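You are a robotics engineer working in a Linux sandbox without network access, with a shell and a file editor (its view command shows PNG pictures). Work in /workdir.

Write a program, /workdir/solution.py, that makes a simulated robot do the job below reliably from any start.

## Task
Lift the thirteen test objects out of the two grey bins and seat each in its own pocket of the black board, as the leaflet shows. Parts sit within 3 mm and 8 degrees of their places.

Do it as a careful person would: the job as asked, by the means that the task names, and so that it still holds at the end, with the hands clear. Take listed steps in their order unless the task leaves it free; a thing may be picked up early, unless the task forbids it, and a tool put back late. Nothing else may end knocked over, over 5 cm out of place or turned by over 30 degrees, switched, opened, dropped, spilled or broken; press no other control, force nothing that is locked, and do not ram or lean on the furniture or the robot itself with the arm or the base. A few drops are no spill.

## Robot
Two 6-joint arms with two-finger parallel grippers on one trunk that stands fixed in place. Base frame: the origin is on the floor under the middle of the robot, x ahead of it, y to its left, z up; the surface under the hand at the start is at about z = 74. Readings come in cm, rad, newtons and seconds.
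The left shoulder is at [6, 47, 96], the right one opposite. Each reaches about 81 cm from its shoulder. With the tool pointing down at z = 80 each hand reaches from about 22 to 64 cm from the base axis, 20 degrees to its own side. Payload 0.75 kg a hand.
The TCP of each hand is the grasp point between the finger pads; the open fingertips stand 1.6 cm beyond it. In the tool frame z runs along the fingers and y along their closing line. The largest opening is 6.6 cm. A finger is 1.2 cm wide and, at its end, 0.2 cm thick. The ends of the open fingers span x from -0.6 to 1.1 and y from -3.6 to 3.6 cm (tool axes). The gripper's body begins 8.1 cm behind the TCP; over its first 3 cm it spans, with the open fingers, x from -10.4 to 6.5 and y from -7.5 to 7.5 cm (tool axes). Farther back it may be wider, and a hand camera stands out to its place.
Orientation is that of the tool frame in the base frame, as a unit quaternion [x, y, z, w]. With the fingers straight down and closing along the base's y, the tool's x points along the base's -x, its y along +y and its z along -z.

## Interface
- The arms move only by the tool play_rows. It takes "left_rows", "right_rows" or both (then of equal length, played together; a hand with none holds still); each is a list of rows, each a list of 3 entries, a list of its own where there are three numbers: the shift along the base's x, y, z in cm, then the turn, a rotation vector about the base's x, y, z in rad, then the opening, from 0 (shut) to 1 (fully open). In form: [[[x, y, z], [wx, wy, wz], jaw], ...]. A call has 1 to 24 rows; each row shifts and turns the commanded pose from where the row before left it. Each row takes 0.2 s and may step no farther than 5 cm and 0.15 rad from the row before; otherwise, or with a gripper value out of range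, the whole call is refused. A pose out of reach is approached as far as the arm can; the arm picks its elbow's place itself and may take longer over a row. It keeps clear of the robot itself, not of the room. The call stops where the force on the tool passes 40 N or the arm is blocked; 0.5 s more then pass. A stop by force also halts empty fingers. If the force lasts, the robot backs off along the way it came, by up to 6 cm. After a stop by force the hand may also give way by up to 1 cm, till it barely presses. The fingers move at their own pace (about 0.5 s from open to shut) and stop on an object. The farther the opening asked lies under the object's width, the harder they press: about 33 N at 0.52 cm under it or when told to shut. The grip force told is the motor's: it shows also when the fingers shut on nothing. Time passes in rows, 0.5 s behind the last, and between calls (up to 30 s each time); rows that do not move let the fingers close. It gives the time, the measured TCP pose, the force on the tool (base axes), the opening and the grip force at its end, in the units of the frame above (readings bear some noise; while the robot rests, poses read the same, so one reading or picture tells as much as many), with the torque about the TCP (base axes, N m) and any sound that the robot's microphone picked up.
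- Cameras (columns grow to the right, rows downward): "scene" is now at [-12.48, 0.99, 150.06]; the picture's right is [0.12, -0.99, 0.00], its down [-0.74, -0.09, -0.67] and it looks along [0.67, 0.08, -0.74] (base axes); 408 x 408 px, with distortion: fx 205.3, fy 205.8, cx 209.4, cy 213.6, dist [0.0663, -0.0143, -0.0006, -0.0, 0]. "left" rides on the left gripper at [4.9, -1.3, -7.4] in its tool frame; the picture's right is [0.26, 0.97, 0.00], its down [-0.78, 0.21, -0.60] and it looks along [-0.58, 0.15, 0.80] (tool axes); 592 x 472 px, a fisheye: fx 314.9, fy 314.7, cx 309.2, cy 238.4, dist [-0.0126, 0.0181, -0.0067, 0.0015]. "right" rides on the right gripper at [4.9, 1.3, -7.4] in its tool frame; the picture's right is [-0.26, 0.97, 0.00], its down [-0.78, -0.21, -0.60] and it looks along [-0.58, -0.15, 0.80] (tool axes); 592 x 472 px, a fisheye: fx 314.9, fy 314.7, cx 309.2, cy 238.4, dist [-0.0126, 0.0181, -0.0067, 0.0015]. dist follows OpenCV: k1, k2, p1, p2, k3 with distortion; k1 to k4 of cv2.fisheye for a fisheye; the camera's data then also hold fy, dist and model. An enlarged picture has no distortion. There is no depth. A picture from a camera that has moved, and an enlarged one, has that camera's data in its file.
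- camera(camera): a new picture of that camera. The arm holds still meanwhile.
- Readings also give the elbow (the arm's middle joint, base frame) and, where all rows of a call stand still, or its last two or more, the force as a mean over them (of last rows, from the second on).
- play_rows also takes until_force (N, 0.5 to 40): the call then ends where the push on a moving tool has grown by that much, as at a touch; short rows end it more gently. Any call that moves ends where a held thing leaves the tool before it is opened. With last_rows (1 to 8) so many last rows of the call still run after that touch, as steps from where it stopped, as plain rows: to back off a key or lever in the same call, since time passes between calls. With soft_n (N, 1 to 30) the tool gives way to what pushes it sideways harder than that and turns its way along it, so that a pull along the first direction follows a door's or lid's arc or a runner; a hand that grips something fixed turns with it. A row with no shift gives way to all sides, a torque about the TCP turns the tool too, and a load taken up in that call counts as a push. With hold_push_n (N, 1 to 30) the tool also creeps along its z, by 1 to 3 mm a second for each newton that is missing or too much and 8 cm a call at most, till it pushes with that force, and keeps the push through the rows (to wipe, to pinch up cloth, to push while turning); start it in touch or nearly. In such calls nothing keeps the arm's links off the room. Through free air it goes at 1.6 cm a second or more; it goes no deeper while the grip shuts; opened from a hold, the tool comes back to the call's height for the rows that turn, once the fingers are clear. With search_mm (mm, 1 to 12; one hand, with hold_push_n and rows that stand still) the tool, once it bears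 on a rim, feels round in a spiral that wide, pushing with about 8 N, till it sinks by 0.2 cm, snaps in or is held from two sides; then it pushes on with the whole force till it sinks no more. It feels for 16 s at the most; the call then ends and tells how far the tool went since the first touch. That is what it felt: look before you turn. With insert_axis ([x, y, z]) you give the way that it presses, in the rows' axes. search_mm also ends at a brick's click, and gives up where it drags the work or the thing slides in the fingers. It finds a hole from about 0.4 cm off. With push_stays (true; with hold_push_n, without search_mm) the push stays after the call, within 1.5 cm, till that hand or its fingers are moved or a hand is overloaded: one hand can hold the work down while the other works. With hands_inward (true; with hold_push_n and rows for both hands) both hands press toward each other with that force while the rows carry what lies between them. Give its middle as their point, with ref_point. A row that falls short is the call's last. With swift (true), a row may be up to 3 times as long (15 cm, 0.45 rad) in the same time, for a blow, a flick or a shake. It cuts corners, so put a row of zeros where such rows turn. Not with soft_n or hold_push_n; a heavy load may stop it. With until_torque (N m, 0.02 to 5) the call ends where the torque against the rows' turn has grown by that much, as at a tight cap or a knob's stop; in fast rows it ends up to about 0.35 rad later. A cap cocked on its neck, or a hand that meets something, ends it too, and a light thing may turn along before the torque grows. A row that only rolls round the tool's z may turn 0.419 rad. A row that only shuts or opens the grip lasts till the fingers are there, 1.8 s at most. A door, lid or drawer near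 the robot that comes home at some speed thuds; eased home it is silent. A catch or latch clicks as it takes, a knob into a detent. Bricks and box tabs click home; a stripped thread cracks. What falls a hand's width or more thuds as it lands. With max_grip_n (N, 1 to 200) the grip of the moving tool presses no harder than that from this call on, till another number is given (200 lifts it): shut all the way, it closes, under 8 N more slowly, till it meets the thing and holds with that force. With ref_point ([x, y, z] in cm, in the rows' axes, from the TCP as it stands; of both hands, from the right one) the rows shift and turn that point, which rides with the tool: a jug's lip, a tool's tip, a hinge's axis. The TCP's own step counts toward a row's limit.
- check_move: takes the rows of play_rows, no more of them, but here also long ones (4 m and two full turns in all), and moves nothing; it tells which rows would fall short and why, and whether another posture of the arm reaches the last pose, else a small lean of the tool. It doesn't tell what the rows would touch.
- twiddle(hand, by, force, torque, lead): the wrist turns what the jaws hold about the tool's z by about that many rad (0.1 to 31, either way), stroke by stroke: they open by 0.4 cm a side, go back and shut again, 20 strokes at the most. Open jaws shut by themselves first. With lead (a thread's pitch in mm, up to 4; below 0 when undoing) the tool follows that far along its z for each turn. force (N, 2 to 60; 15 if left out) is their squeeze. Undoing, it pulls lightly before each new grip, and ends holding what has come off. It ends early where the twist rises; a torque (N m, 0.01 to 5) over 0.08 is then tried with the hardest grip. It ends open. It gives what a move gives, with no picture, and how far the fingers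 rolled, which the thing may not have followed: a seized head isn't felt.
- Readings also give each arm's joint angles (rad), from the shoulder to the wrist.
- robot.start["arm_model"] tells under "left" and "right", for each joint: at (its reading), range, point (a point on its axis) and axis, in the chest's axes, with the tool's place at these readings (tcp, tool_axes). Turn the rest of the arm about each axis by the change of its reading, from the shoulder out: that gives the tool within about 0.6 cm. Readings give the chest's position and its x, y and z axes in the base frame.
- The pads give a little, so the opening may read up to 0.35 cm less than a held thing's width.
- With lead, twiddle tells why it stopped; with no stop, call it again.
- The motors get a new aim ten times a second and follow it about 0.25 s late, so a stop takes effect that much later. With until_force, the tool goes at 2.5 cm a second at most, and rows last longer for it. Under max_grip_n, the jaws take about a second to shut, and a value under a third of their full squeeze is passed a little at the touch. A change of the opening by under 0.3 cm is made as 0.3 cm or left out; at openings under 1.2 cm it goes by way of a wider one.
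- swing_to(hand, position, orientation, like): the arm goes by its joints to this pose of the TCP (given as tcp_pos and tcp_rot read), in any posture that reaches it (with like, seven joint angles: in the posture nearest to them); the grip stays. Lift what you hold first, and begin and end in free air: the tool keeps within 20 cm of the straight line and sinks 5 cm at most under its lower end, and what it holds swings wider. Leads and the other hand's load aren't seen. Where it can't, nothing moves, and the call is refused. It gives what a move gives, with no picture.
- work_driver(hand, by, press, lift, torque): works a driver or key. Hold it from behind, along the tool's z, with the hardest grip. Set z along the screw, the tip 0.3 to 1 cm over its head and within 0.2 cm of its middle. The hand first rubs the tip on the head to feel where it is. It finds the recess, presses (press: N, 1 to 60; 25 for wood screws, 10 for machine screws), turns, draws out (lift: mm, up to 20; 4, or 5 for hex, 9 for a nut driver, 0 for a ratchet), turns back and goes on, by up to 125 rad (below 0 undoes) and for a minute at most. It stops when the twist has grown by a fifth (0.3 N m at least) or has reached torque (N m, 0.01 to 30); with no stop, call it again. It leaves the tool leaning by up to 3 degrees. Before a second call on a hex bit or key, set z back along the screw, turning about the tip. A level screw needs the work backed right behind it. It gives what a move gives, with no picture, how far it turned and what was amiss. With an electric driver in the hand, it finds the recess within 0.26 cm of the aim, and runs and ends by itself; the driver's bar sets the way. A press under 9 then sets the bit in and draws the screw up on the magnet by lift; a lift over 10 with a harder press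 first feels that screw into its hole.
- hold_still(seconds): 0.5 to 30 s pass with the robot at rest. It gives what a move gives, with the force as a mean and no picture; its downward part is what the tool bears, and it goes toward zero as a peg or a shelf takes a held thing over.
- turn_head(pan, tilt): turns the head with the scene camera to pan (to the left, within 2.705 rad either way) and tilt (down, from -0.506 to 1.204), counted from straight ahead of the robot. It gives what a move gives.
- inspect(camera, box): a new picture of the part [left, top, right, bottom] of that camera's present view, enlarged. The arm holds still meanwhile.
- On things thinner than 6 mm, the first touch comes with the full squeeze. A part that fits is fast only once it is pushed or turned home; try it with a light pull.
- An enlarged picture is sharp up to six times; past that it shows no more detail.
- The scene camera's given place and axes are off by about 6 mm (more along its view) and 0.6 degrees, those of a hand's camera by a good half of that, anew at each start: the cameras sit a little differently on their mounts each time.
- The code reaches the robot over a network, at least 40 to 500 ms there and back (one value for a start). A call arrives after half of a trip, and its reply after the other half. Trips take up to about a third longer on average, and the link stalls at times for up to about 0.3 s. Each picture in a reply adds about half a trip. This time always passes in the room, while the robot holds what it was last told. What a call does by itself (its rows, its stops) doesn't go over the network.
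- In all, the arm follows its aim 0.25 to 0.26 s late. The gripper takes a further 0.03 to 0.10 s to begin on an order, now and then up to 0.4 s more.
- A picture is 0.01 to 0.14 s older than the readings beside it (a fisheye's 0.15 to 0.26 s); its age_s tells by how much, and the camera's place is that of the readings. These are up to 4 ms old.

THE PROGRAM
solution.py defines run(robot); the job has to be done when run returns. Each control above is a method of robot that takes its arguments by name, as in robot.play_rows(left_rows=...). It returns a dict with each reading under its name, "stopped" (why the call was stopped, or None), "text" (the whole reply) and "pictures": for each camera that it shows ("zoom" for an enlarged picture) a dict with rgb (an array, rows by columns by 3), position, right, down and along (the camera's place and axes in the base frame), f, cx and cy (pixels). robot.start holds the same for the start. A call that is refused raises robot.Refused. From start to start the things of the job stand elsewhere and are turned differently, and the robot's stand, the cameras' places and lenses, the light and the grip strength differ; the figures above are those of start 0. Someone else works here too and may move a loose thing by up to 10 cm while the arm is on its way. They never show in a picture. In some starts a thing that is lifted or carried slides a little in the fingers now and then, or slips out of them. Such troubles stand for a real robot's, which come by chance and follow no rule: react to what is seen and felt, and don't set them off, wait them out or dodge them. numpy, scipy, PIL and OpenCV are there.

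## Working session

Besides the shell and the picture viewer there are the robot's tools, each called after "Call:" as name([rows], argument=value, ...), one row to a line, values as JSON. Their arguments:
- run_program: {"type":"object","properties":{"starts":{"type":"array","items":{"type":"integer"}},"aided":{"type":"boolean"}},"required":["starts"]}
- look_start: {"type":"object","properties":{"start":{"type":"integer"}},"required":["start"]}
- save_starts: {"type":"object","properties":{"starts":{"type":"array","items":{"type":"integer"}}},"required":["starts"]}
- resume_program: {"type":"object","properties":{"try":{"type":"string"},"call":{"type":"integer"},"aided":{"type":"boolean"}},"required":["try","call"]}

Start 0 reads:
time: 0.0
left_tcp_pos: [43.21, 29.06, 100.03]
left_tcp_rot: [0.002, 1.0, 0.003, -0.007]
left_force: [-1.1, 0.0, 0.5]
left_moment: [-0.01, 0.01, 0.05]
left_width: 6.6
left_grasp_force: 0.0
left_joint angles: [0.45, 0.204, 0.0, 1.506, 0.0, 1.447, 0.447]
left_elbow: [16.71, 41.78, 124.21]
right_tcp_pos: [34.59, -6.46, 98.31]
right_tcp_rot: [-0.003, 1.0, -0.007, -0.005]
right_force: [0.1, 0.4, 0.3]
right_moment: [0.04, 0.01, 0.01]
right_width: 6.6
right_grasp_force: 0.1
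right_joint angles: [0.956, 0.515, 0.0, 1.086, 0.002, 1.559, 0.951]
right_elbow: [17.5, -30.71, 119.19]
chest position: [0.01, 0.01, 95.99]
chest axes: [[1.0, 0.0, 0.0], [0.0, 1.0, 0.0], [0.0, 0.0, 1.0]]
head pan, tilt: [0.12, 0.836]
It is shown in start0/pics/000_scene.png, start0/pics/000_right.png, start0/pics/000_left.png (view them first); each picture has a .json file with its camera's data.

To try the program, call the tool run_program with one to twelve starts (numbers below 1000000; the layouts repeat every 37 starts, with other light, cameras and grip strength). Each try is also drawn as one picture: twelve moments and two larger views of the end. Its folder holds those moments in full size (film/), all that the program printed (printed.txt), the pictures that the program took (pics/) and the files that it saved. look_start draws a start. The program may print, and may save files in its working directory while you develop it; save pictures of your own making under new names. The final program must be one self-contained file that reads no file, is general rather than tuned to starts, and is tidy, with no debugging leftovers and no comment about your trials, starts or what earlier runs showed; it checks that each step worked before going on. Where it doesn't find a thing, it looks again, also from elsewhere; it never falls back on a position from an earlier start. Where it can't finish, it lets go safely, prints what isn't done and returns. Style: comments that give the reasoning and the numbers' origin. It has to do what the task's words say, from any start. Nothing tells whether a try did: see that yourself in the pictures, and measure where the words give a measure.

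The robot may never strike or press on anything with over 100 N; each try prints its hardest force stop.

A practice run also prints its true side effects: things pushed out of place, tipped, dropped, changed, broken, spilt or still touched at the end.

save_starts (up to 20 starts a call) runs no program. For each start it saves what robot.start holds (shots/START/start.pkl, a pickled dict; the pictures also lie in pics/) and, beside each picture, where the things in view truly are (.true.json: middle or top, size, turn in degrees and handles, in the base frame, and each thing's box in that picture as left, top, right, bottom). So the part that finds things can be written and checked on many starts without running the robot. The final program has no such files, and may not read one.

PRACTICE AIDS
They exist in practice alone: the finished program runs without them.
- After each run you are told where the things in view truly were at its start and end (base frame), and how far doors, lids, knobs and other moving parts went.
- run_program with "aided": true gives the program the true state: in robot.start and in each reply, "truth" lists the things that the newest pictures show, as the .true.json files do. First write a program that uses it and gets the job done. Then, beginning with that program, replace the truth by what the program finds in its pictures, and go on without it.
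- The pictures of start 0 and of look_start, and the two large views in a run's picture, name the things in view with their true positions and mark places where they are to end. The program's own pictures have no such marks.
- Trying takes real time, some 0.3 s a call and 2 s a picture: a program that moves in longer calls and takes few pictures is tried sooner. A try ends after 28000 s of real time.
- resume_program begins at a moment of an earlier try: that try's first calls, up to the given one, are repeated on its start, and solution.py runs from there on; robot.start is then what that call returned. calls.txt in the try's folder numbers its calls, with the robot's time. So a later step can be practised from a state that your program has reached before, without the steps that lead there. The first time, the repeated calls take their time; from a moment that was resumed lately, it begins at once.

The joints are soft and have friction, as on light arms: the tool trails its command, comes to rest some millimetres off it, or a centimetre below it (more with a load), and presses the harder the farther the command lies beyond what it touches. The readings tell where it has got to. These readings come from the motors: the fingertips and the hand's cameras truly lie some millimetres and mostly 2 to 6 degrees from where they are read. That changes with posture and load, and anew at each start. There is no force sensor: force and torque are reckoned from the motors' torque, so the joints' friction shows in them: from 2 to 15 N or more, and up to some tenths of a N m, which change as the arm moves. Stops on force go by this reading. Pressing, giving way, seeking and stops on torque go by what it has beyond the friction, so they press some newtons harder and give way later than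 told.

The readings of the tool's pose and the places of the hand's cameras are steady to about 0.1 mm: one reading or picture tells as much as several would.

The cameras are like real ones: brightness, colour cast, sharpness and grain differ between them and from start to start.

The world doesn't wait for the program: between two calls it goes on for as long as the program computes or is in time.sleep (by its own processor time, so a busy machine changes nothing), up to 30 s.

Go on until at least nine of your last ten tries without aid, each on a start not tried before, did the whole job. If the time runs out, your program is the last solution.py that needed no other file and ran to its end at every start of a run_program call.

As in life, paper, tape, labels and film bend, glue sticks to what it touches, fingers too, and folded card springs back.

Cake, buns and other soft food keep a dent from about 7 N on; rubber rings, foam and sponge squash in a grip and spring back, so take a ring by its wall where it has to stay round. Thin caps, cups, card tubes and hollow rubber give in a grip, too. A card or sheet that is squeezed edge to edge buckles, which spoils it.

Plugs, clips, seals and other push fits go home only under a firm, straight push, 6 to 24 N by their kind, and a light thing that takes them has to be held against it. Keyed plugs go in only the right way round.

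```bash
cd /workdir; ls -laR . | head -100; nproc; free -g; python3 -c "import sys, numpy, scipy, cv2, PIL; print(sys.version, numpy.__version__, scipy.__version__, cv2.__version__, PIL.__version__)"
```

```text
.:
total 16
drwxr-xr-x  4 agent agent 4096 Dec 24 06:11 .
drwxr-xr-x 22 root  root  4096 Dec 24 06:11 ..
drwxr-xr-x  2 agent agent 4096 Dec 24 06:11 pics
drwxr-xr-x  3 agent agent 4096 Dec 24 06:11 start0

./pics:
total 8
drwxr-xr-x 2 agent agent 4096 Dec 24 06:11 .
drwxr-xr-x 4 agent agent 4096 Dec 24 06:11 ..

./start0:
total 12
drwxr-xr-x 3 agent agent 4096 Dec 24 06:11 .
drwxr-xr-x 4 agent agent 4096 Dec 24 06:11 ..
drwxr-xr-x 2 agent agent 4096 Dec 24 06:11 pics

./start0/pics:
total 944
drwxr-xr-x 2 agent agent   4096 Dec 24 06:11 .
drwxr-xr-x 3 agent agent   4096 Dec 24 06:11 ..
-rw-r--r-- 1 agent agent    273 Jan  1  1970 000_left.json
-rw-r--r-- 1 agent agent 387088 Jan  1  1970 000_left.png
-rw-r--r-- 1 agent agent    274 Jan  1  1970 000_right.json
-rw-r--r-- 1 agent agent 344272 Jan  1  1970 000_right.png
-rw-r--r-- 1 agent agent    272 Jan  1  1970 000_scene.json
-rw-r--r-- 1 agent agent 206277 Jan  1  1970 000_scene.png
2
               total        used        free      shared  buff/cache   available
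Mem:               3           0           3           0           0           3
Swap:              0           0           0
3.13.15 (main, Aug  5 2026, 12:25:43) [GCC 15.3.0] 2.3.5 1.16.1 4.12.0 12.3.0
```

View /workdir/start0/pics/000_scene.png

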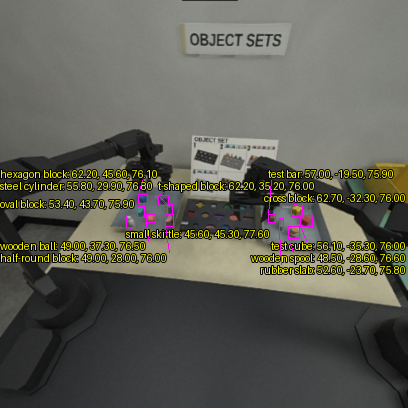

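View /workdir/start0/pics/000_right.png

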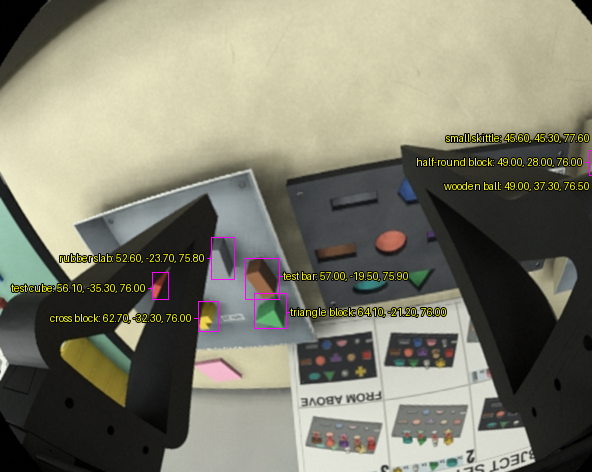

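View /workdir/start0/pics/000_left.png

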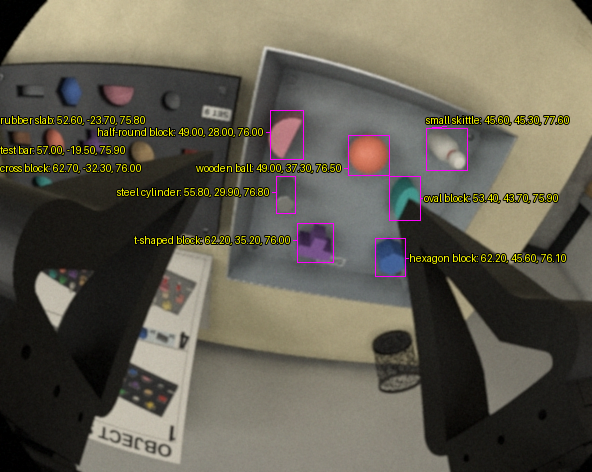

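Call:
save_starts(starts=[0,1,2,3,4,5,6,7,8,9,10,11])

```text
shots/0: start.pkl, pics/000_scene.true.json, pics/000_right.true.json, pics/000_left.true.json
shots/1: start.pkl, pics/000_scene.true.json, pics/000_right.true.json, pics/000_left.true.json
shots/2: start.pkl, pics/000_scene.true.json, pics/000_right.true.json, pics/000_left.true.json
shots/3: start.pkl, pics/000_scene.true.json, pics/000_right.true.json, pics/000_left.true.json
shots/4: start.pkl, pics/000_scene.true.json, pics/000_right.true.json, pics/000_left.true.json
shots/5: start.pkl, pics/000_scene.true.json, pics/000_right.true.json, pics/000_left.true.json
shots/6: start.pkl, pics/000_scene.true.json, pics/000_right.true.json, pics/000_left.true.json
shots/7: start.pkl, pics/000_scene.true.json, pics/000_right.true.json, pics/000_left.true.json
shots/8: start.pkl, pics/000_scene.true.json, pics/000_right.true.json, pics/000_left.true.json
shots/9: start.pkl, pics/000_scene.true.json, pics/000_right.true.json, pics/000_left.true.json
shots/10: start.pkl, pics/000_scene.true.json, pics/000_right.true.json, pics/000_left.true.json
shots/11: start.pkl, pics/000_scene.true.json, pics/000_right.true.json, pics/000_left.true.json
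```

Call:
look_start(start=1)

```text
time: 0.0
left_tcp_pos: [36.19, 20.8, 103.1]
left_tcp_rot: [0.001, 1.0, 0.005, -0.006]
left_force: [-0.3, 0.0, 0.1]
left_moment: [0.0, -0.02, -0.02]
left_width: 6.59
left_grasp_force: 0.1
left_joint angles: [0.714, 0.15, 0.0, 1.478, 0.002, 1.531, 0.712]
left_elbow: [13.79, 40.22, 124.79]
right_tcp_pos: [33.2, -11.75, 103.42]
right_tcp_rot: [-0.003, 1.0, -0.006, -0.005]
right_force: [0.1, 0.6, 0.6]
right_moment: [0.02, 0.01, 0.02]
right_width: 6.59
right_grasp_force: 0.0
right_joint angles: [0.913, 0.311, 0.0, 1.237, 0.002, 1.609, 0.908]
right_elbow: [15.09, -35.19, 122.69]
chest position: [0.0, -0.0, 95.99]
chest axes: [[1.0, 0.0, 0.0], [0.0, 1.0, 0.0], [0.0, 0.0, 1.0]]
head pan, tilt: [0.094, 1.031]
pictures: runs/002_start1/pics/000_scene.png, runs/002_start1/pics/000_right.png, runs/002_start1/pics/000_left.png
```

```bash
cd /workdir; cat start0/pics/*.json; pip list 2>/dev/null
```

```text
{"position": [38.44, 27.71, 107.33], "right": [-0.2521, 0.9676, 0.0106], "down": [0.7844, 0.1979, 0.5879], "along": [0.5668, 0.1565, -0.8088], "f": 314.9, "cx": 309.2, "cy": 238.4, "fy": 314.7, "dist": [-0.0126, 0.0181, -0.0067, 0.0015], "model": "fisheye", "age_s": 0.222}{"position": [29.74, -4.99, 105.67], "right": [0.2526, 0.9674, -0.0149], "down": [0.7822, -0.1951, 0.5917], "along": [0.5695, -0.1611, -0.806], "f": 314.9, "cx": 309.2, "cy": 238.4, "fy": 314.7, "dist": [-0.0126, 0.0181, -0.0067, 0.0015], "model": "fisheye", "age_s": 0.222}{"position": [-12.48, 0.99, 150.06], "right": [0.1197, -0.9928, 0.0], "down": [-0.7367, -0.0888, -0.6704], "along": [0.6655, 0.0802, -0.742], "f": 205.3, "cx": 209.4, "cy": 213.6, "fy": 205.8, "dist": [0.0663, -0.0143, -0.0006, -0.0, 0], "model": "radial", "age_s": 0.026}
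```

```bash
cd /workdir; cat shots/0/pics/000_scene.true.json; echo; cat shots/0/pics/000_right.true.json; echo; python3 -c "
import pickle
d=pickle.load(open('shots/0/start.pkl','rb'))
for k,v in d.items():
    if k=='pictures':
        for c,p in v.items():
            print(c,{a:(b if a!='rgb' else b.shape) for a,b in p.items()})
    else: print(k,':',v)
"; ls shots/0/pics runs/*
```

```text
{"time_s": 0.0, "things": [{"name": "cross block", "centre": [62.7, -32.3, 76.0], "size": [4.4, 4.4, 3.2], "yaw": 93.0, "tilt": 0, "foot_top_z": [74.4, 77.6], "box": [291, 205, 302, 216]}, {"name": "small skittle", "centre": [45.6, 45.3, 77.6], "size": [2.7, 2.7, 6.4], "yaw": 164.0, "tilt": 0, "foot_top_z": [74.4, 80.8], "box": [126, 215, 135, 227]}, {"name": "triangle block", "centre": [64.1, -21.2, 76.0], "size": [4.5, 3.9, 3.2], "yaw": 180.0, "tilt": 0, "foot_top_z": [74.4, 77.6]}, {"name": "oval block", "centre": [53.4, 43.7, 75.9], "size": [4.8, 2.8, 3.0], "yaw": -172.0, "tilt": 0, "foot_top_z": [74.4, 77.4], "box": [137, 206, 144, 217]}, {"name": "test cube", "centre": [56.1, -35.3, 76.0], "size": [3.2, 3.2, 3.2], "yaw": 142.0, "tilt": 0, "foot_top_z": [74.4, 77.6], "box": [300, 215, 312, 226]}, {"name": "wooden spool", "centre": [48.5, -28.6, 76.6], "size": [3.4, 3.4, 4.4], "yaw": 90.0, "tilt": 0, "foot_top_z": [74.4, 78.8], "box": [288, 226, 299, 238]}, {"name": "t-shaped block", "centre": [62.2, 35.2, 76.0], "size": [4.4, 3.2, 3.2], "yaw": -95.0, "tilt": 0, "foot_top_z": [74.4, 77.6], "box": [158, 195, 168, 205]}, {"name": "wooden ball", "centre": [49.0, 37.3, 76.5], "size": [4.2, 4.2, 4.2], "yaw": -70.0, "tilt": 0, "foot_top_z": [74.4, 78.6], "box": [146, 214, 155, 222]}, {"name": "test bar", "centre": [57.0, -19.5, 75.9], "size": [4.8, 2.1, 3.0], "yaw": 9.0, "tilt": 0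, "foot_top_z": [74.4, 77.4], "box": [268, 214, 275, 222]}, {"name": "steel cylinder", "centre": [55.8, 29.9, 76.8], "size": [2.0, 2.0, 4.8], "yaw": -102.0, "tilt": 0, "foot_top_z": [74.4, 79.2], "box": [167, 204, 172, 214]}, {"name": "half-round block", "centre": [49.0, 28.0, 76.0], "size": [4.6, 2.3, 3.2], "yaw": 168.0, "tilt": 0, "foot_top_z": [74.4, 77.6], "box": [165, 214, 173, 226]}, {"name": "hexagon block", "centre": [62.2, 45.6, 76.1], "size": [4.0, 3.5, 3.4], "yaw": 20.0, "tilt": 0, "foot_top_z": [74.4, 77.8], "box": [138, 194, 147, 203]}, {"name": "rubber slab", "centre": [52.6, -23.7, 75.8], "size": [5.0, 1.4, 2.8], "yaw": -7.0, "tilt": 0, "foot_top_z": [74.4, 77.2], "box": [279, 218, 283, 231]}]}
{"time_s": 0.0, "things": [{"name": "cross block", "centre": [62.7, -32.3, 76.0], "size": [4.4, 4.4, 3.2], "yaw": 93.0, "tilt": 0, "foot_top_z": [74.4, 77.6], "box": [198, 301, 218, 331]}, {"name": "small skittle", "centre": [45.6, 45.3, 77.6], "size": [2.7, 2.7, 6.4], "yaw": 164.0, "tilt": 0, "foot_top_z": [74.4, 80.8], "box": [651, 129, 660, 149]}, {"name": "triangle block", "centre": [64.1, -21.2, 76.0], "size": [4.5, 3.9, 3.2], "yaw": 180.0, "tilt": 0, "foot_top_z": [74.4, 77.6], "box": [254, 293, 286, 328]}, {"name": "oval block", "centre": [53.4, 43.7, 75.9], "size": [4.8, 2.8, 3.0], "yaw": -172.0, "tilt": 0, "foot_top_z": [74.4, 77.4]}, {"name": "test cube", "centre": [56.1, -35.3, 76.0], "size": [3.2, 3.2, 3.2], "yaw": 142.0, "tilt": 0, "foot_top_z": [74.4, 77.6], "box": [152, 272, 168, 299]}, {"name": "wooden spool", "centre": [48.5, -28.6, 76.6], "size": [3.4, 3.4, 4.4], "yaw": 90.0, "tilt": 0, "foot_top_z": [74.4, 78.8]}, {"name": "t-shaped block", "centre": [62.2, 35.2, 76.0], "size": [4.4, 3.2, 3.2], "yaw": -95.0, "tilt": 0, "foot_top_z": [74.4, 77.6]},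 {"name": "wooden ball", "centre": [49.0, 37.3, 76.5], "size": [4.2, 4.2, 4.2], "yaw": -70.0, "tilt": 0, "foot_top_z": [74.4, 78.6], "box": [622, 148, 648, 169]}, {"name": "test bar", "centre": [57.0, -19.5, 75.9], "size": [4.8, 2.1, 3.0], "yaw": 9.0, "tilt": 0, "foot_top_z": [74.4, 77.4], "box": [245, 258, 279, 299]}, {"name": "steel cylinder", "centre": [55.8, 29.9, 76.8], "size": [2.0, 2.0, 4.8], "yaw": -102.0, "tilt": 0, "foot_top_z": [74.4, 79.2]}, {"name": "half-round block", "centre": [49.0, 28.0, 76.0], "size": [4.6, 2.3, 3.2], "yaw": 168.0, "tilt": 0, "foot_top_z": [74.4, 77.6], "box": [589, 150, 613, 175]}, {"name": "hexagon block", "centre": [62.2, 45.6, 76.1], "size": [4.0, 3.5, 3.4], "yaw": 20.0, "tilt": 0, "foot_top_z": [74.4, 77.8]}, {"name": "rubber slab", "centre": [52.6, -23.7, 75.8], "size": [5.0, 1.4, 2.8], "yaw": -7.0, "tilt": 0, "foot_top_z": [74.4, 77.2], "box": [211, 237, 234, 279]}]}
stopped : None
text : time: 0.0
left_tcp_pos: [43.21, 29.06, 100.03]
left_tcp_rot: [0.002, 1.0, 0.003, -0.007]
left_force: [-1.1, 0.0, 0.5]
left_moment: [-0.01, 0.01, 0.05]
left_width: 6.6
left_grasp_force: 0.0
left_joint angles: [0.45, 0.204, 0.0, 1.506, 0.0, 1.447, 0.447]
left_elbow: [16.71, 41.78, 124.21]
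right_tcp_pos: [34.59, -6.46, 98.31]
right_tcp_rot: [-0.003, 1.0, -0.007, -0.005]
right_force: [0.1, 0.4, 0.3]
right_moment: [0.04, 0.01, 0.01]
right_width: 6.6
right_grasp_force: 0.1
right_joint angles: [0.956, 0.515, 0.0, 1.086, 0.002, 1.559, 0.951]
right_elbow: [17.5, -30.71, 119.19]
chest position: [0.01, 0.01, 95.99]
chest axes: [[1.0, 0.0, 0.0], [0.0, 1.0, 0.0], [0.0, 0.0, 1.0]]
head pan, tilt: [0.12, 0.836]
time : 0.0
left_tcp_pos : [43.21, 29.06, 100.03]
left_tcp_rot : [0.002, 1.0, 0.003, -0.007]
left_force : [-1.1, 0.0, 0.5]
left_moment : [-0.01, 0.01, 0.05]
left_width : 6.6
left_grasp_force : 0.0
left_joint angles : [0.45, 0.204, 0.0, 1.506, 0.0, 1.447, 0.447]
left_elbow : [16.71, 41.78, 124.21]
right_tcp_pos : [34.59, -6.46, 98.31]
right_tcp_rot : [-0.003, 1.0, -0.007, -0.005]
right_force : [0.1, 0.4, 0.3]
right_moment : [0.04, 0.01, 0.01]
right_width : 6.6
right_grasp_force : 0.1
right_joint angles : [0.956, 0.515, 0.0, 1.086, 0.002, 1.559, 0.951]
right_elbow : [17.5, -30.71, 119.19]
chest position : [0.01, 0.01, 95.99]
chest axes : [[1.0, 0.0, 0.0], [0.0, 1.0, 0.0], [0.0, 0.0, 1.0]]
head pan, tilt : [0.12, 0.836]
scene {'position': array([-12.48,   0.99, 150.06]), 'right': array([ 0.1197, -0.9928,  0.    ]), 'down': array([-0.7367, -0.0888, -0.6704]), 'along': array([ 0.6655,  0.0802, -0.742 ]), 'f': 205.3, 'cx': 209.4, 'cy': 213.6, 'fy': 205.8, 'dist': array([ 0.0663, -0.0143, -0.0006, -0.    ,  0.    ]), 'model': 'radial', 'age_s': 0.026, 'rgb': (408, 408, 3)}
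right {'position': array([ 29.74,  -4.99, 105.67]), 'right': array([ 0.2526,  0.9674, -0.0149]), 'down': array([ 0.7822, -0.1951,  0.5917]), 'along': array([ 0.5695, -0.1611, -0.806 ]), 'f': 314.9, 'cx': 309.2, 'cy': 238.4, 'fy': 314.7, 'dist': array([-0.0126,  0.0181, -0.0067,  0.0015]), 'model': 'fisheye', 'age_s': 0.222, 'rgb': (472, 592, 3)}
left {'position': array([ 38.44,  27.71, 107.33]), 'right': array([-0.2521,  0.9676,  0.0106]), 'down': array([0.7844, 0.1979, 0.5879]), 'along': array([ 0.5668,  0.1565, -0.8088]), 'f': 314.9, 'cx': 309.2, 'cy': 238.4, 'fy': 314.7, 'dist': array([-0.0126,  0.0181, -0.0067,  0.0015]), 'model': 'fisheye', 'age_s': 0.222, 'rgb': (472, 592, 3)}
arm_model : {'left': {'at': [0.4496, 0.20438, 0.0, 1.50604, -0.00035, 1.4474, 0.44593], 'range': [[-3.05433, 3.05433], [-1.81514, 1.22173], [0.0, 0.0], [0.03491, 3.10669], [-3.05433, 3.05433], [-1.8326, 2.19911], [-3.05433, 3.05433]], 'point': [[6.0, 47.0, -4.8], [6.0, 47.0, 0.0], [6.0, 47.0, 0.0], [16.73, 41.82, 28.17], [34.57, 33.21, 25.38], [43.49, 28.91, 23.99], [43.34, 28.99, 13.52]], 'axis': [[0.0, 0.0, -1.0], [0.4345, 0.9007, 0.0], [0.0, 0.0, 0.0], [0.4345, 0.9007, 0.0], [-0.8919, 0.4303, 0.1392], [0.4346, 0.9006, 0.0003], [0.0144, -0.0073, 0.9999]], 'slides': [False, False, False, False, False, False, False], 'tcp': [43.21, 29.06, 4.02], 'tool_axes': [[-0.9999, 0.0027, 0.0137], [0.0028, 1.0, 0.0072], [-0.0136, 0.0073, -0.9999]]}, 'right': {'at': [0.95644, 0.51557, 0.0, 1.0849, 0.00157, 1.55823, 0.95103], 'range': [[-3.05433, 3.05433], [-1.81514, 1.22173], [0.0, 0.0], [0.03491, 3.10669], [-3.05433, 3.05433], [-1.8326, 2.19911], [-3.05433, 3.05433]], 'point': [[6.0, -47.0, -4.81], [6.0, -47.0, 0.0], [6.0, -47.0, 0.0], [17.51, -30.68, 23.16], [29.04, -14.34, 22.57], [34.8, -6.18, 22.27],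 [34.68, -6.32, 11.8]], 'axis': [[0.0, 0.0, 1.0], [-0.8171, 0.5765, 0.0], [0.0, 0.0, 0.0], [-0.8171, 0.5765, 0.0], [0.5762, 0.8167, -0.0298], [-0.8171, 0.5765, 0.0015], [-0.0111, -0.0132, -0.9999]], 'slides': [False, False, False, False, False, False, False], 'tcp': [34.59, -6.44, 2.3], 'tool_axes': [[-0.9999, -0.0045, 0.0104], [-0.0046, 0.9999, -0.0131], [-0.0103, -0.0132, -0.9999]]}}
runs/002_start1:
pics

shots/0/pics:
000_left.json
000_left.png
000_left.true.json
000_right.json
000_right.png
000_right.true.json
000_scene.json
000_scene.png
000_scene.true.json
```

View /workdir/runs/002_start1/pics/000_scene.png

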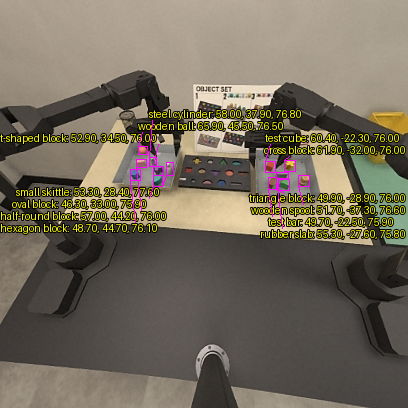

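View /workdir/runs/002_start1/pics/000_right.png

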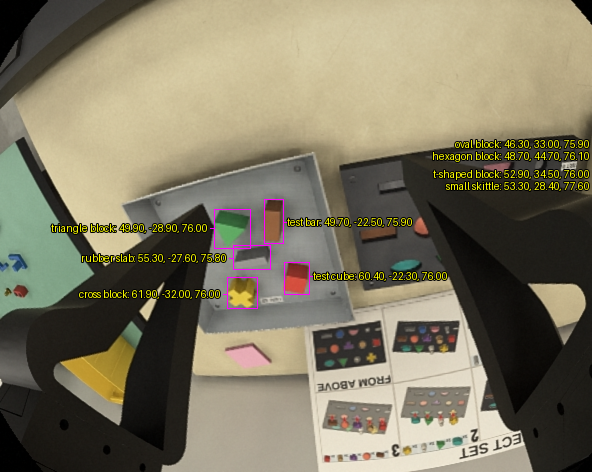

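View /workdir/runs/002_start1/pics/000_left.png

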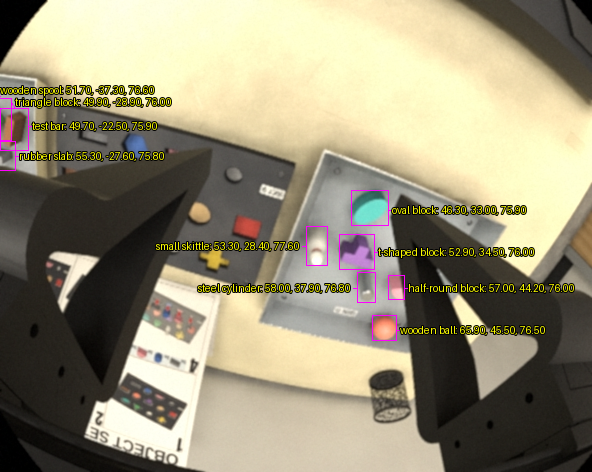

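```bash
cd /workdir; python3 -c "
import json,pickle,glob
for s in range(12):
    T={}
    for c in ['scene','left','right']:
        for t in json.load(open(f'shots/{s}/pics/000_{c}.true.json'))['things']:
            T[t['name']]=t
    d=pickle.load(open(f'shots/{s}/start.pkl','rb'))
    print('---',s,d['left_tcp_pos'],d['right_tcp_pos'],d['head pan, tilt'],d['pictures']['scene']['position'], d['chest position'],d['pictures']['scene']['f'],d['pictures']['left']['f'])
    for n in sorted(T):
        t=T[n]; print('  ',n,t['centre'],t['size'],t['yaw'],t['tilt'],t['foot_top_z'], [k for k in t if k not in ('name','centre','size','yaw','tilt','foot_top_z','box')])
" | head -120
```

```text
--- 0 [43.21, 29.06, 100.03] [34.59, -6.46, 98.31] [0.12, 0.836] [-12.48   0.99 150.06] [0.01, 0.01, 95.99] 205.3 314.9
   cross block [62.7, -32.3, 76.0] [4.4, 4.4, 3.2] 93.0 0 [74.4, 77.6] []
   half-round block [49.0, 28.0, 76.0] [4.6, 2.3, 3.2] 168.0 0 [74.4, 77.6] []
   hexagon block [62.2, 45.6, 76.1] [4.0, 3.5, 3.4] 20.0 0 [74.4, 77.8] []
   oval block [53.4, 43.7, 75.9] [4.8, 2.8, 3.0] -172.0 0 [74.4, 77.4] []
   rubber slab [52.6, -23.7, 75.8] [5.0, 1.4, 2.8] -7.0 0 [74.4, 77.2] []
   small skittle [45.6, 45.3, 77.6] [2.7, 2.7, 6.4] 164.0 0 [74.4, 80.8] []
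   steel cylinder [55.8, 29.9, 76.8] [2.0, 2.0, 4.8] -102.0 0 [74.4, 79.2] []
   t-shaped block [62.2, 35.2, 76.0] [4.4, 3.2, 3.2] -95.0 0 [74.4, 77.6] []
   test bar [57.0, -19.5, 75.9] [4.8, 2.1, 3.0] 9.0 0 [74.4, 77.4] []
   test cube [56.1, -35.3, 76.0] [3.2, 3.2, 3.2] 142.0 0 [74.4, 77.6] []
   triangle block [64.1, -21.2, 76.0] [4.5, 3.9, 3.2] 180.0 0 [74.4, 77.6] []
   wooden ball [49.0, 37.3, 76.5] [4.2, 4.2, 4.2] -70.0 0 [74.4, 78.6] []
   wooden spool [48.5, -28.6, 76.6] [3.4, 3.4, 4.4] 90.0 0 [74.4, 78.8] []
--- 1 [36.19, 20.8, 103.1] [33.2, -11.75, 103.42] [0.094, 1.031] [-13.66   0.67 148.56] [0.0, -0.0, 95.99] 190.3 314.9
   cross block [61.9, -32.0, 76.0] [4.4, 4.4, 3.2] -63.0 0 [74.4, 77.6] []
   half-round block [57.0, 44.2, 76.0] [4.6, 2.3, 3.2] -69.0 0 [74.4, 77.6] []
   hexagon block [48.7, 44.7, 76.1] [4.0, 3.5, 3.4] 31.0 0 [74.4, 77.8] []
   oval block [46.3, 33.0, 75.9] [4.8, 2.8, 3.0] -34.0 0 [74.4, 77.4] []
   rubber slab [55.3, -27.6, 75.8] [5.0, 1.4, 2.8] -88.0 0 [74.4, 77.2] []
   small skittle [53.3, 28.4, 77.6] [2.7, 2.7, 6.4] 1.0 0 [74.4, 80.8] []
   steel cylinder [58.0, 37.9, 76.8] [2.0, 2.0, 4.8] 66.0 0 [74.4, 79.2] []
   t-shaped block [52.9, 34.5, 76.0] [4.4, 3.2, 3.2] -90.0 0 [74.4, 77.6] []
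   test bar [49.7, -22.5, 75.9] [4.8, 2.1, 3.0] -19.0 0 [74.4, 77.4] []
   test cube [60.4, -22.3, 76.0] [3.2, 3.2, 3.2] -25.0 0 [74.4, 77.6] []
   triangle block [49.9, -28.9, 76.0] [4.5, 3.9, 3.2] -117.0 0 [74.4, 77.6] []
   wooden ball [65.9, 45.5, 76.5] [4.2, 4.2, 4.2] -158.0 0 [74.4, 78.6] []
   wooden spool [51.7, -37.3, 76.6] [3.4, 3.4, 4.4] 78.0 0 [74.4, 78.8] []
--- 2 [37.73, 17.79, 99.77] [26.75, -10.79, 106.23] [-0.037, 0.646] [-11.55  -0.33 151.72] [-0.0, 0.0, 96.03] 166.3 314.9
   cross block [60.4, -37.4, 76.0] [4.4, 4.4, 3.2] 39.0 0 [74.4, 77.6] []
   half-round block [45.7, 26.3, 76.0] [4.6, 2.3, 3.2] -110.0 0 [74.4, 77.6] []
   hexagon block [61.2, 27.7, 76.1] [4.0, 3.5, 3.4] -17.0 0 [74.4, 77.8] []
   oval block [57.4, 38.3, 75.9] [4.8, 2.8, 3.0] 84.0 0 [74.4, 77.4] []
   rubber slab [53.5, -40.7, 75.8] [5.0, 1.4, 2.8] 55.0 0 [74.4, 77.2] []
   small skittle [52.3, 22.9, 77.6] [2.7, 2.7, 6.4] 101.0 0 [74.4, 80.8] []
   steel cylinder [45.1, 34.5, 76.8] [2.0, 2.0, 4.8] -78.0 0 [74.4, 79.2] []
   t-shaped block [47.1, 41.1, 76.0] [4.4, 3.2, 3.2] 71.0 0 [74.4, 77.6] []
   test bar [55.4, -29.6, 75.9] [4.8, 2.1, 3.0] 85.0 0 [74.4, 77.4] []
   test cube [62.1, -25.5, 76.0] [3.2, 3.2, 3.2] -164.0 0 [74.4, 77.6] []
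   triangle block [47.3, -33.9, 76.0] [4.5, 3.9, 3.2] -130.0 0 [74.4, 77.6] []
   wooden ball [50.8, 33.7, 76.5] [4.2, 4.2, 4.2] 150.0 0 [74.4, 78.6] []
   wooden spool [46.4, -43.0, 76.6] [3.4, 3.4, 4.4] 134.0 0 [74.4, 78.8] []
--- 3 [33.52, 24.89, 107.14] [28.73, -2.88, 107.89] [0.173, 0.887] [-12.83   1.38 149.65] [-0.0, 0.01, 95.98] 177.1 314.9
   cross block [49.4, -16.3, 76.0] [4.4, 4.4, 3.2] 73.0 0 [74.4, 77.6] []
   half-round block [64.3, 34.5, 76.0] [4.6, 2.3, 3.2] -20.0 0 [74.4, 77.6] []
   hexagon block [50.6, 51.4, 76.1] [4.0, 3.5, 3.4] 83.0 0 [74.4, 77.8] []
   oval block [56.7, 45.2, 75.9] [4.8, 2.8, 3.0] -112.0 0 [74.4, 77.4] []
   rubber slab [55.4, -32.3, 75.8] [5.0, 1.4, 2.8] -158.0 0 [74.4, 77.2] []
   small skittle [62.6, 41.3, 77.6] [2.7, 2.7, 6.4] 174.0 0 [74.4, 80.8] []
   steel cylinder [44.2, 36.4, 76.8] [2.0, 2.0, 4.8] 115.0 0 [74.4, 79.2] []
   t-shaped block [56.7, 38.2, 76.0] [4.4, 3.2, 3.2] 125.0 0 [74.4, 77.6] []
   test bar [57.8, -15.7, 75.9] [4.8, 2.1, 3.0] 43.0 0 [74.4, 77.4] []
   test cube [59.8, -23.6, 76.0] [3.2, 3.2, 3.2] -179.0 0 [74.4, 77.6] []
   triangle block [51.9, -24.9, 76.0] [4.5, 3.9, 3.2] -80.0 0 [74.4, 77.6] []
   wooden ball [50.1, 37.0, 76.5] [4.2, 4.2, 4.2] 176.0 0 [74.4, 78.6] []
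   wooden spool [49.4, -31.0, 76.6] [3.4, 3.4, 4.4] -81.0 0 [74.4, 78.8] []
--- 4 [36.14, 20.77, 98.98] [28.24, -5.98, 104.62] [-0.005, 0.991] [-1.3360e+01 -3.0000e-02  1.4885e+02] [0.0, 0.0, 96.01] 186.1 314.9
   cross block [51.3, -19.9, 76.0] [4.4, 4.4, 3.2] 162.0 0 [74.4, 77.6] []
   half-round block [62.8, 40.7, 76.0] [4.6, 2.3, 3.2] -169.0 0 [74.4, 77.6] []
   hexagon block [54.5, 42.4, 76.1] [4.0, 3.5, 3.4] -32.0 0 [74.4, 77.8] []
   oval block [50.6, 34.8, 75.9] [4.8, 2.8, 3.0] 86.0 0 [74.4, 77.4] []
   rubber slab [63.1, -24.9, 75.8] [5.0, 1.4, 2.8] -1.0 0 [74.4, 77.2] []
   small skittle [62.6, 45.6, 77.6] [2.7, 2.7, 6.4] -19.0 0 [74.4, 80.8] []
   steel cylinder [48.6, 27.6, 76.8] [2.0, 2.0, 4.8] 80.0 0 [74.4, 79.2] []
   t-shaped block [63.8, 29.6, 76.0] [4.4, 3.2, 3.2] 114.0 0 [74.4, 77.6] []
   test bar [54.6, -30.2, 75.9] [4.8, 2.1, 3.0] -176.0 0 [74.4, 77.4] []
   test cube [60.3, -19.6, 76.0] [3.2, 3.2, 3.2] -59.0 0 [74.4, 77.6] []
   triangle block [47.3, -28.5, 76.0] [4.5, 3.9, 3.2] -128.0 0 [74.4, 77.6] []
   wooden ball [57.0, 29.4, 76.5] [4.2, 4.2, 4.2] -131.0 0 [74.4, 78.6] []
   wooden spool [62.4, -30.7, 76.6] [3.4, 3.4, 4.4] -88.0 0 [74.4, 78.8] []
--- 5 [31.49, 16.06, 105.17] [33.27, -11.56, 97.82] [0.059, 0.661] [-11.61   0.53 151.58] [0.01, -0.0, 96.0] 203.2 314.9
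   cross block [51.3, -23.8, 76.0] [4.4, 4.4, 3.2] -94.0 0 [74.4, 77.6] []
   half-round block [52.2, 42.5, 76.0] [4.6, 2.3, 3.2] -4.0 0 [74.4, 77.6] []
   hexagon block [62.5, 45.0, 76.1] [4.0, 3.5, 3.4] -35.0 0 [74.4, 77.8] []
   oval block [47.6, 37.2, 75.9] [4.8, 2.8, 3.0] 84.0 0 [74.4, 77.4] []
   rubber slab [55.6, -36.0, 75.8] [5.0, 1.4, 2.8] 78.0 0 [74.4, 77.2] []
   small skittle [53.6, 36.3, 77.6] [2.7, 2.7, 6.4] -148.0 0 [74.4, 80.8] []
   steel cylinder [65.1, 30.2, 76.8] [2.0, 2.0, 4.8] 3.0 0 [74.4, 79.2] []
   t-shaped block [47.2, 30.1, 76.0] [4.4, 3.2, 3.2] -42.0 0 [74.4, 77.6] []
   test bar [61.4, -31.2, 75.9] [4.8, 2.1, 3.0] 115.0 0 [74.4, 77.4] []
   test cube [60.3, -24.8, 76.0] [3.2, 3.2, 3.2] -86.0 0 [74.4, 77.6] []
   triangle block [47.2, -34.4, 76.0] [4.5, 3.9, 3.2] -53.0 0 [74.4, 77.6] []
   wooden ball [62.5, 38.0, 76.5] [4.2, 4.2, 4.2] -154.0 0 [74.4, 78.6] []
   wooden spool [44.5, -27.5, 76.6] [3.4, 3.4, 4.4] -147.0 0 [74.4, 78.8] []
--- 6 [32.76, 13.06, 99.43] [36.65, -19.85, 99.78] [-0.024, 1.0] [-13.43  -0.18 148.78] [0.0, -0.0, 96.02] 159.7 314.9
   cross block [63.9, -41.0, 76.0] [4.4, 4.4, 3.2] -84.0 0 [74.4, 77.6] []
   half-round block [62.5, 30.0, 76.0] [4.6, 2.3, 3.2] 46.0 0 [74.4, 77.6] []
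   hexagon block [45.0, 22.9, 76.1] [4.0, 3.5, 3.4] -76.0 0 [74.4, 77.8] []
   oval block [51.2, 20.9, 75.9] [4.8, 2.8, 3.0] 102.0 0 [74.4, 77.4] []
   rubber slab [57.5, -47.5, 75.8] [5.0, 1.4, 2.8] -158.0 0 [74.4, 77.2] []
   small skittle [64.1, 21.1, 77.6] [2.7, 2.7, 6.4] -82.0 0 [74.4, 80.8] []
   steel cylinder [47.7, 39.0, 76.8] [2.0, 2.0, 4.8] -71.0 0 [74.4, 79.2] []
   t-shaped block [53.5, 28.0, 76.0] [4.4, 3.2, 3.2] -59.0 0 [74.4, 77.6] []
   test bar [46.0, -29.4, 75.9] [4.8, 2.1, 3.0] 120.0 0 [74.4, 77.4] []
   test cube [56.4, -41.4, 76.0] [3.2, 3.2, 3.2] 111.0 0 [74.4, 77.6] []
   triangle block [56.1, -34.3, 76.0] [4.5, 3.9, 3.2] 7.0 0 [74.4, 77.6] []
   wooden ball [53.0, 36.7, 76.5] [4.2, 4.2, 4.2] 99.0 0 [74.4, 78.6] []
   wooden spool [48.5, -46.1, 76.6] [3.4, 3.4, 4.4] 66.0 0 [74.4, 78.8] []
--- 7 [44.53, 33.47, 100.2] [27.82, -7.54, 105.57] [0.122, 0.742] [-12.01   1.07 150.86] [0.0, 0.0, 96.01] 177.0 314.9
   cross block [62.2, -26.3, 76.0] [4.4, 4.4, 3.2] 159.0 0 [74.4, 77.6] []
   half-round block [63.3, 43.6, 76.0] [4.6, 2.3, 3.2] -55.0 0 [74.4, 77.6] []
   hexagon block [64.2, 50.5, 76.1] [4.0, 3.5, 3.4] -56.0 0 [74.4, 77.8] []
   oval block [48.8, 45.7, 75.9] [4.8, 2.8, 3.0] 127.0 0 [74.4, 77.4] []
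   rubber slab [53.9, -31.1, 75.8] [5.0, 1.4, 2.8] 38.0 0 [74.4, 77.2] []
   small skittle [52.0, 34.3, 77.6] [2.7, 2.7, 6.4] 105.0 0 [74.4, 80.8] []
   steel cylinder [43.7, 33.3, 76.8] [2.0, 2.0, 4.8] 129.0 0 [74.4, 79.2] []
   t-shaped block [62.2, 36.2, 76.0] [4.4, 3.2, 3.2] -48.0 0 [74.4, 77.6] []
   test bar [45.4, -26.1, 75.9] [4.8, 2.1, 3.0] -136.0 0 [74.4, 77.4] []
   test cube [56.8, -14.7, 76.0] [3.2, 3.2, 3.2] 84.0 0 [74.4, 77.6] []
   triangle block [46.5, -18.3, 76.0] [4.5, 3.9, 3.2] -86.0 0 [74.4, 77.6] []
   wooden ball [56.4, 47.2, 76.5] [4.2, 4.2, 4.2] -120.0 0 [74.4, 78.6] []
   wooden spool [52.8, -22.1, 76.6] [3.4, 3.4, 4.4] -29.0 0 [74.4, 78.8] []
--- 8 [34.41, 23.62, 100.49] [28.17, -6.04, 105.86] [0.073, 1.019] [-13.57   0.52 148.65] [0.0, 0.01, 96.02] 170.4 314.9
   cross block [57.4, -20.9, 76.0] [4.4, 4.4, 3.2] 6.0 0 [74.4, 77.6] []
   half-round block [62.7, 40.2, 76.0] [4.6, 2.3, 3.2] -7.0 0 [74.4, 77.6] []
   hexagon block [50.9, 41.3, 76.1] [4.0, 3.5, 3.4] -90.0 0 [74.4, 77.8] []
   oval block [45.2, 47.2, 75.9] [4.8, 2.8, 3.0] 71.0 0 [74.4, 77.4] []
   rubber slab [62.2, -28.0, 75.8] [5.0, 1.4, 2.8] 109.0 0 [74.4, 77.2] []
   small skittle [58.1, 45.8, 77.6] [2.7, 2.7, 6.4] -56.0 0 [74.4, 80.8] []
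   steel cylinder [51.6, 46.6, 76.8] [2.0, 2.0, 4.8] -114.0 0 [74.4, 79.2] []
```

```bash
cd /workdir; mkdir -p dev; python3 -c "
import pickle,cv2,numpy as np
ims=[]
for s in range(12):
    d=pickle.load(open(f'shots/{s}/start.pkl','rb'))
    ims.append(d['pictures']['scene']['rgb'])
im=np.vstack([np.hstack(ims[i*4:i*4+4]) for i in range(3)])
cv2.imwrite('dev/scenes.png',im[:,:,::-1])
ims=[]
for s in range(6):
    d=pickle.load(open(f'shots/{s}/start.pkl','rb'))
    ims.append(d['pictures']['right']['rgb'])
im=np.vstack([np.hstack(ims[i*3:i*3+3]) for i in range(2)])
cv2.imwrite('dev/rights.png',im[:,:,::-1])
"
```

```text
(no output)
```

View /workdir/dev/scenes.png

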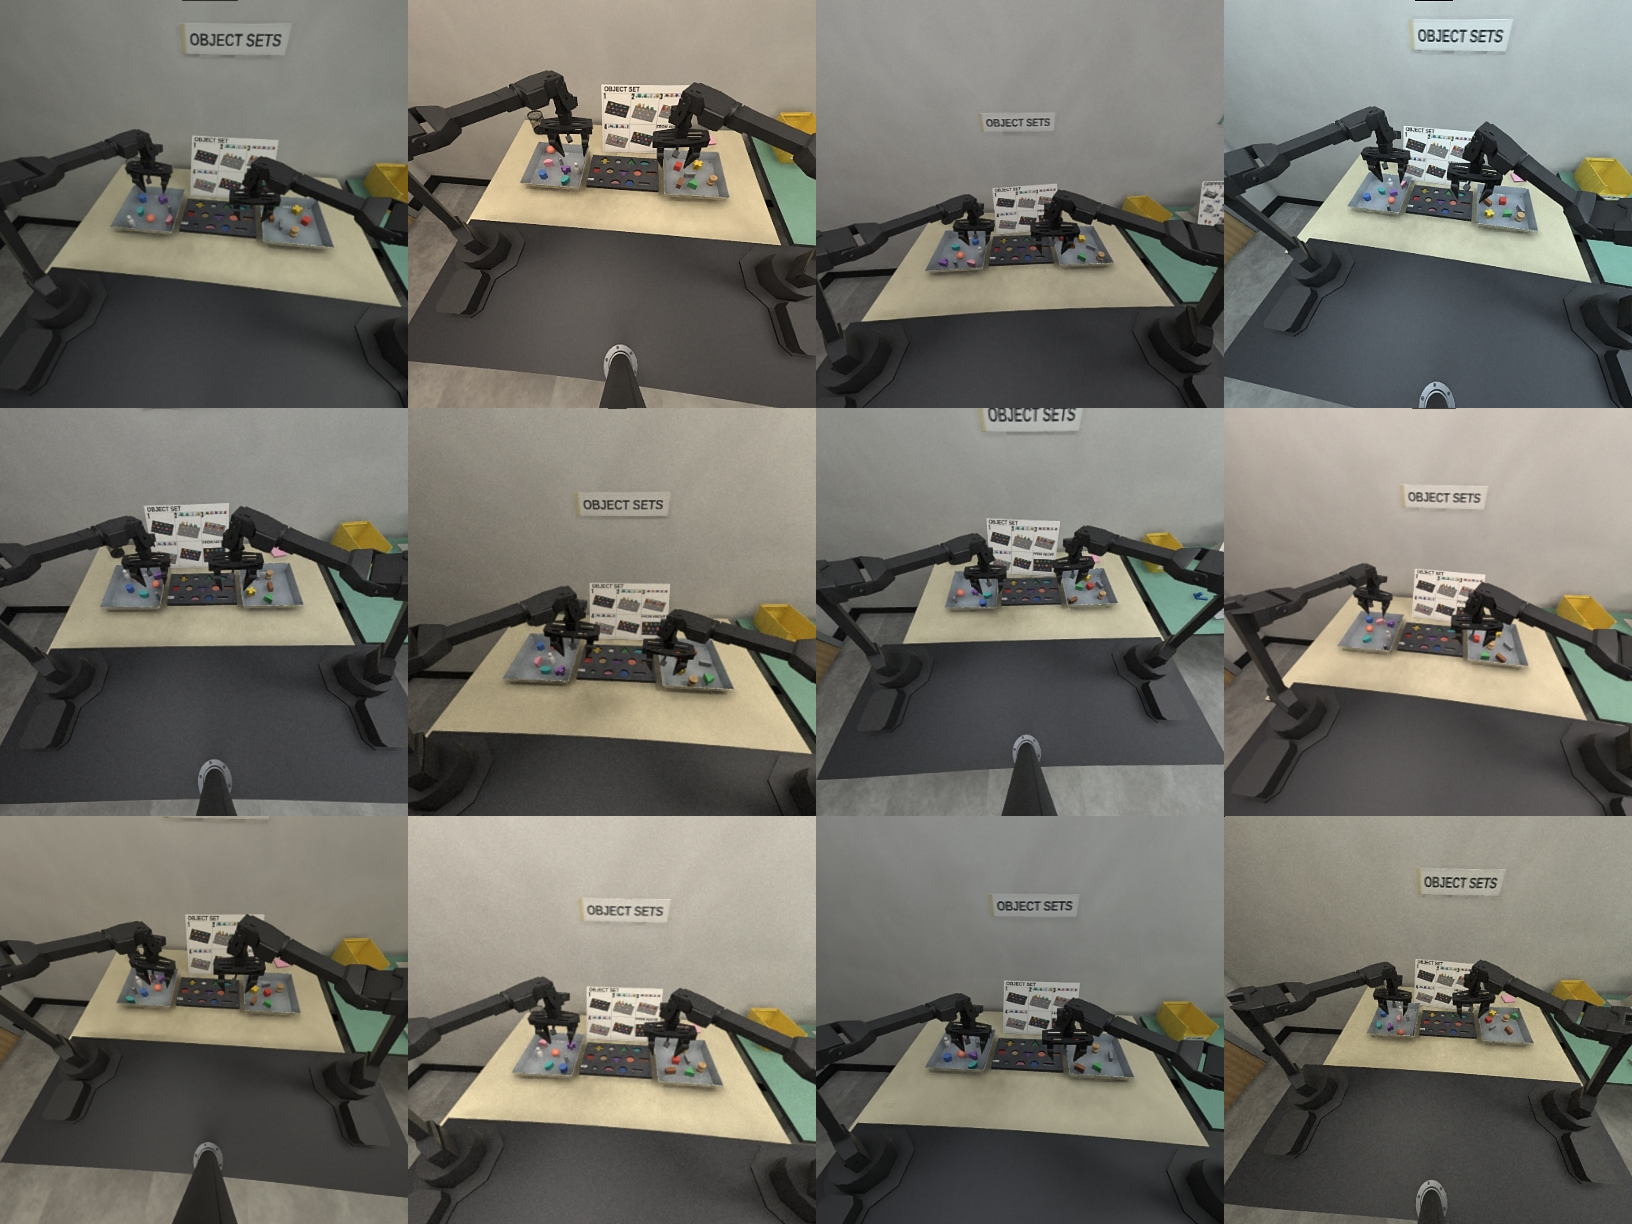

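View /workdir/dev/rights.png

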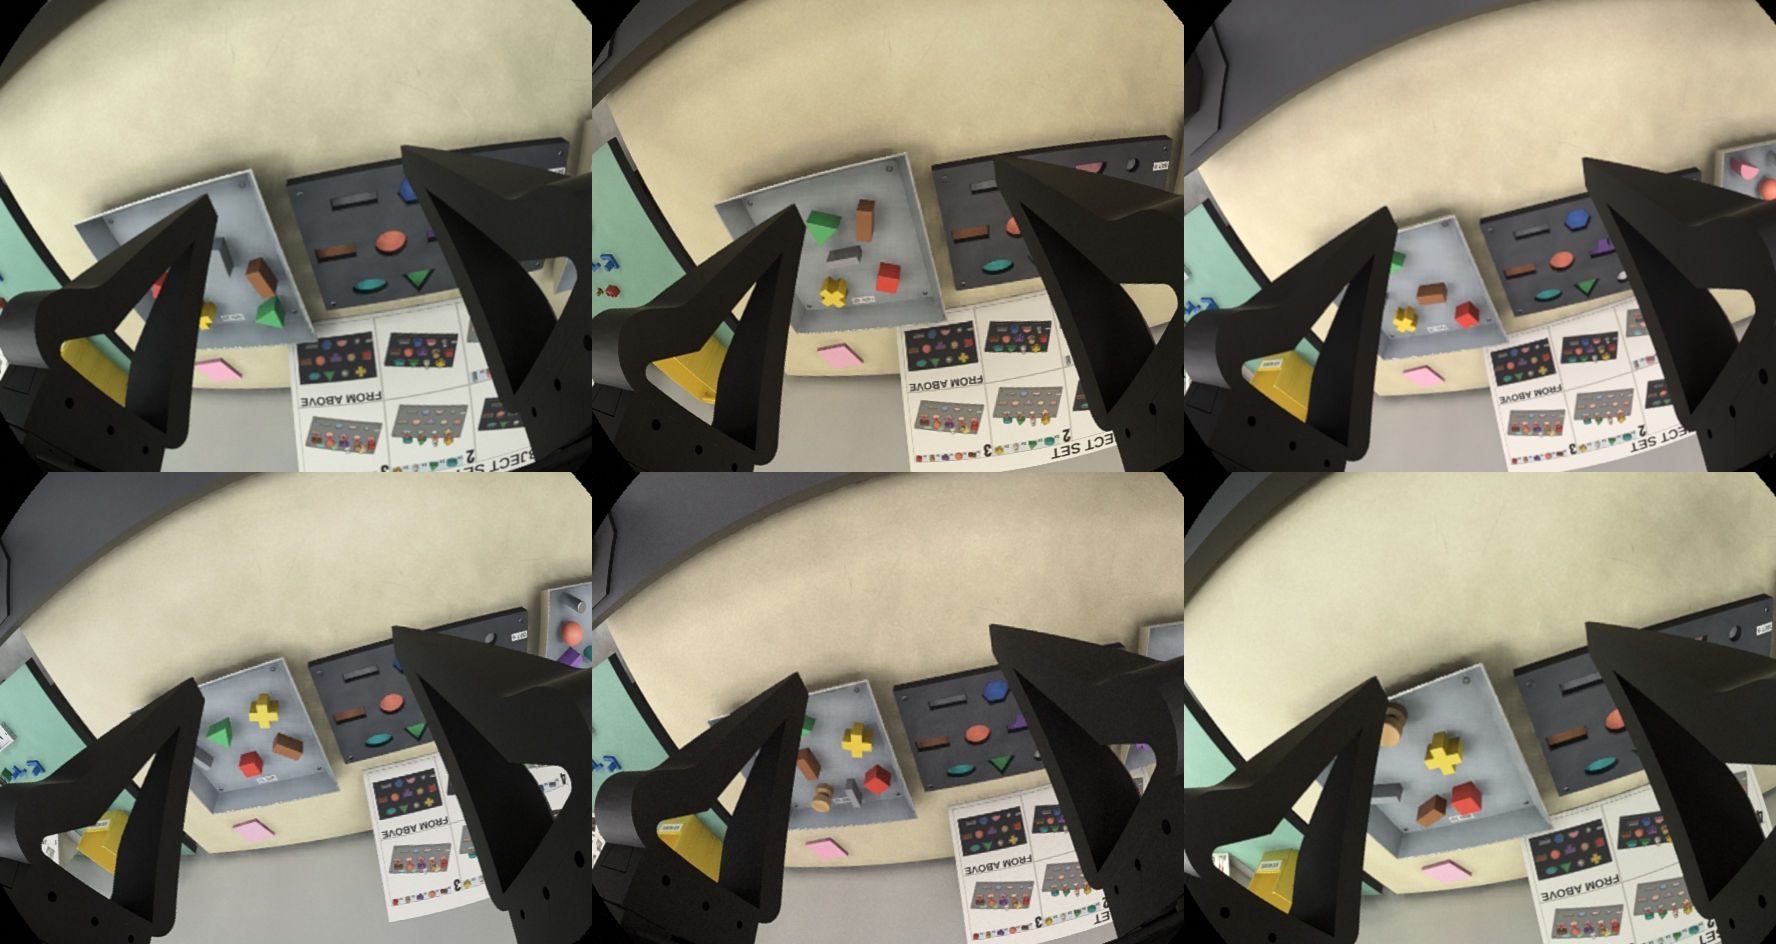

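```bash
cd /workdir; cat > solution.py <<'EOF'
import numpy as np, pickle
from scipy.spatial.transform import Rotation as Rot
LOG=[]
def run(robot):
    st=robot.start
    def log(tag,r):
        LOG.append((tag,r)); print(tag, r['text'].replace('\n',' | ')[:900]); return r
    def move(l=None,r=None,n=None):
        rows={}
        for h,d in (('left',l),('right',r)):
            if d is not None:
                rows[h+'_rows']=[[list(np.array(d[0])/n),list(np.array(d[1])/n),d[2]]]*n
        return log('move',robot.play_rows(**rows))
    L=np.array(st['left_tcp_pos']);R=np.array(st['right_tcp_pos'])
    move((np.array([42,38,100])-L,[0,0,0],1),(np.array([42,-30,100])-R,[0,0,0],1),10)
    log('cam',robot.camera(camera='scene'))
    log('z',robot.inspect(camera='scene',box=[185,130,285,205]))
    log('z',robot.inspect(camera='scene',box=[175,180,275,250]))
    log('z',robot.inspect(camera='scene',box=[105,180,190,240]))
    log('z',robot.inspect(camera='scene',box=[255,185,340,255]))
    log('cam',robot.camera(camera='right'))
    log('cam',robot.camera(camera='left'))
    move(None,([10,35,-5],[0,0,0],1),12)
    log('cam',robot.camera(camera='right'))
    log('z',robot.inspect(camera='right',box=[200,270,440,472]))
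    log('z',robot.inspect(camera='right',box=[200,100,440,300]))
    log('z',robot.inspect(camera='right',box=[260,150,360,250]))
    pickle.dump(LOG,open('log.pkl','wb'))
EOF
```

```text
(no output)
```

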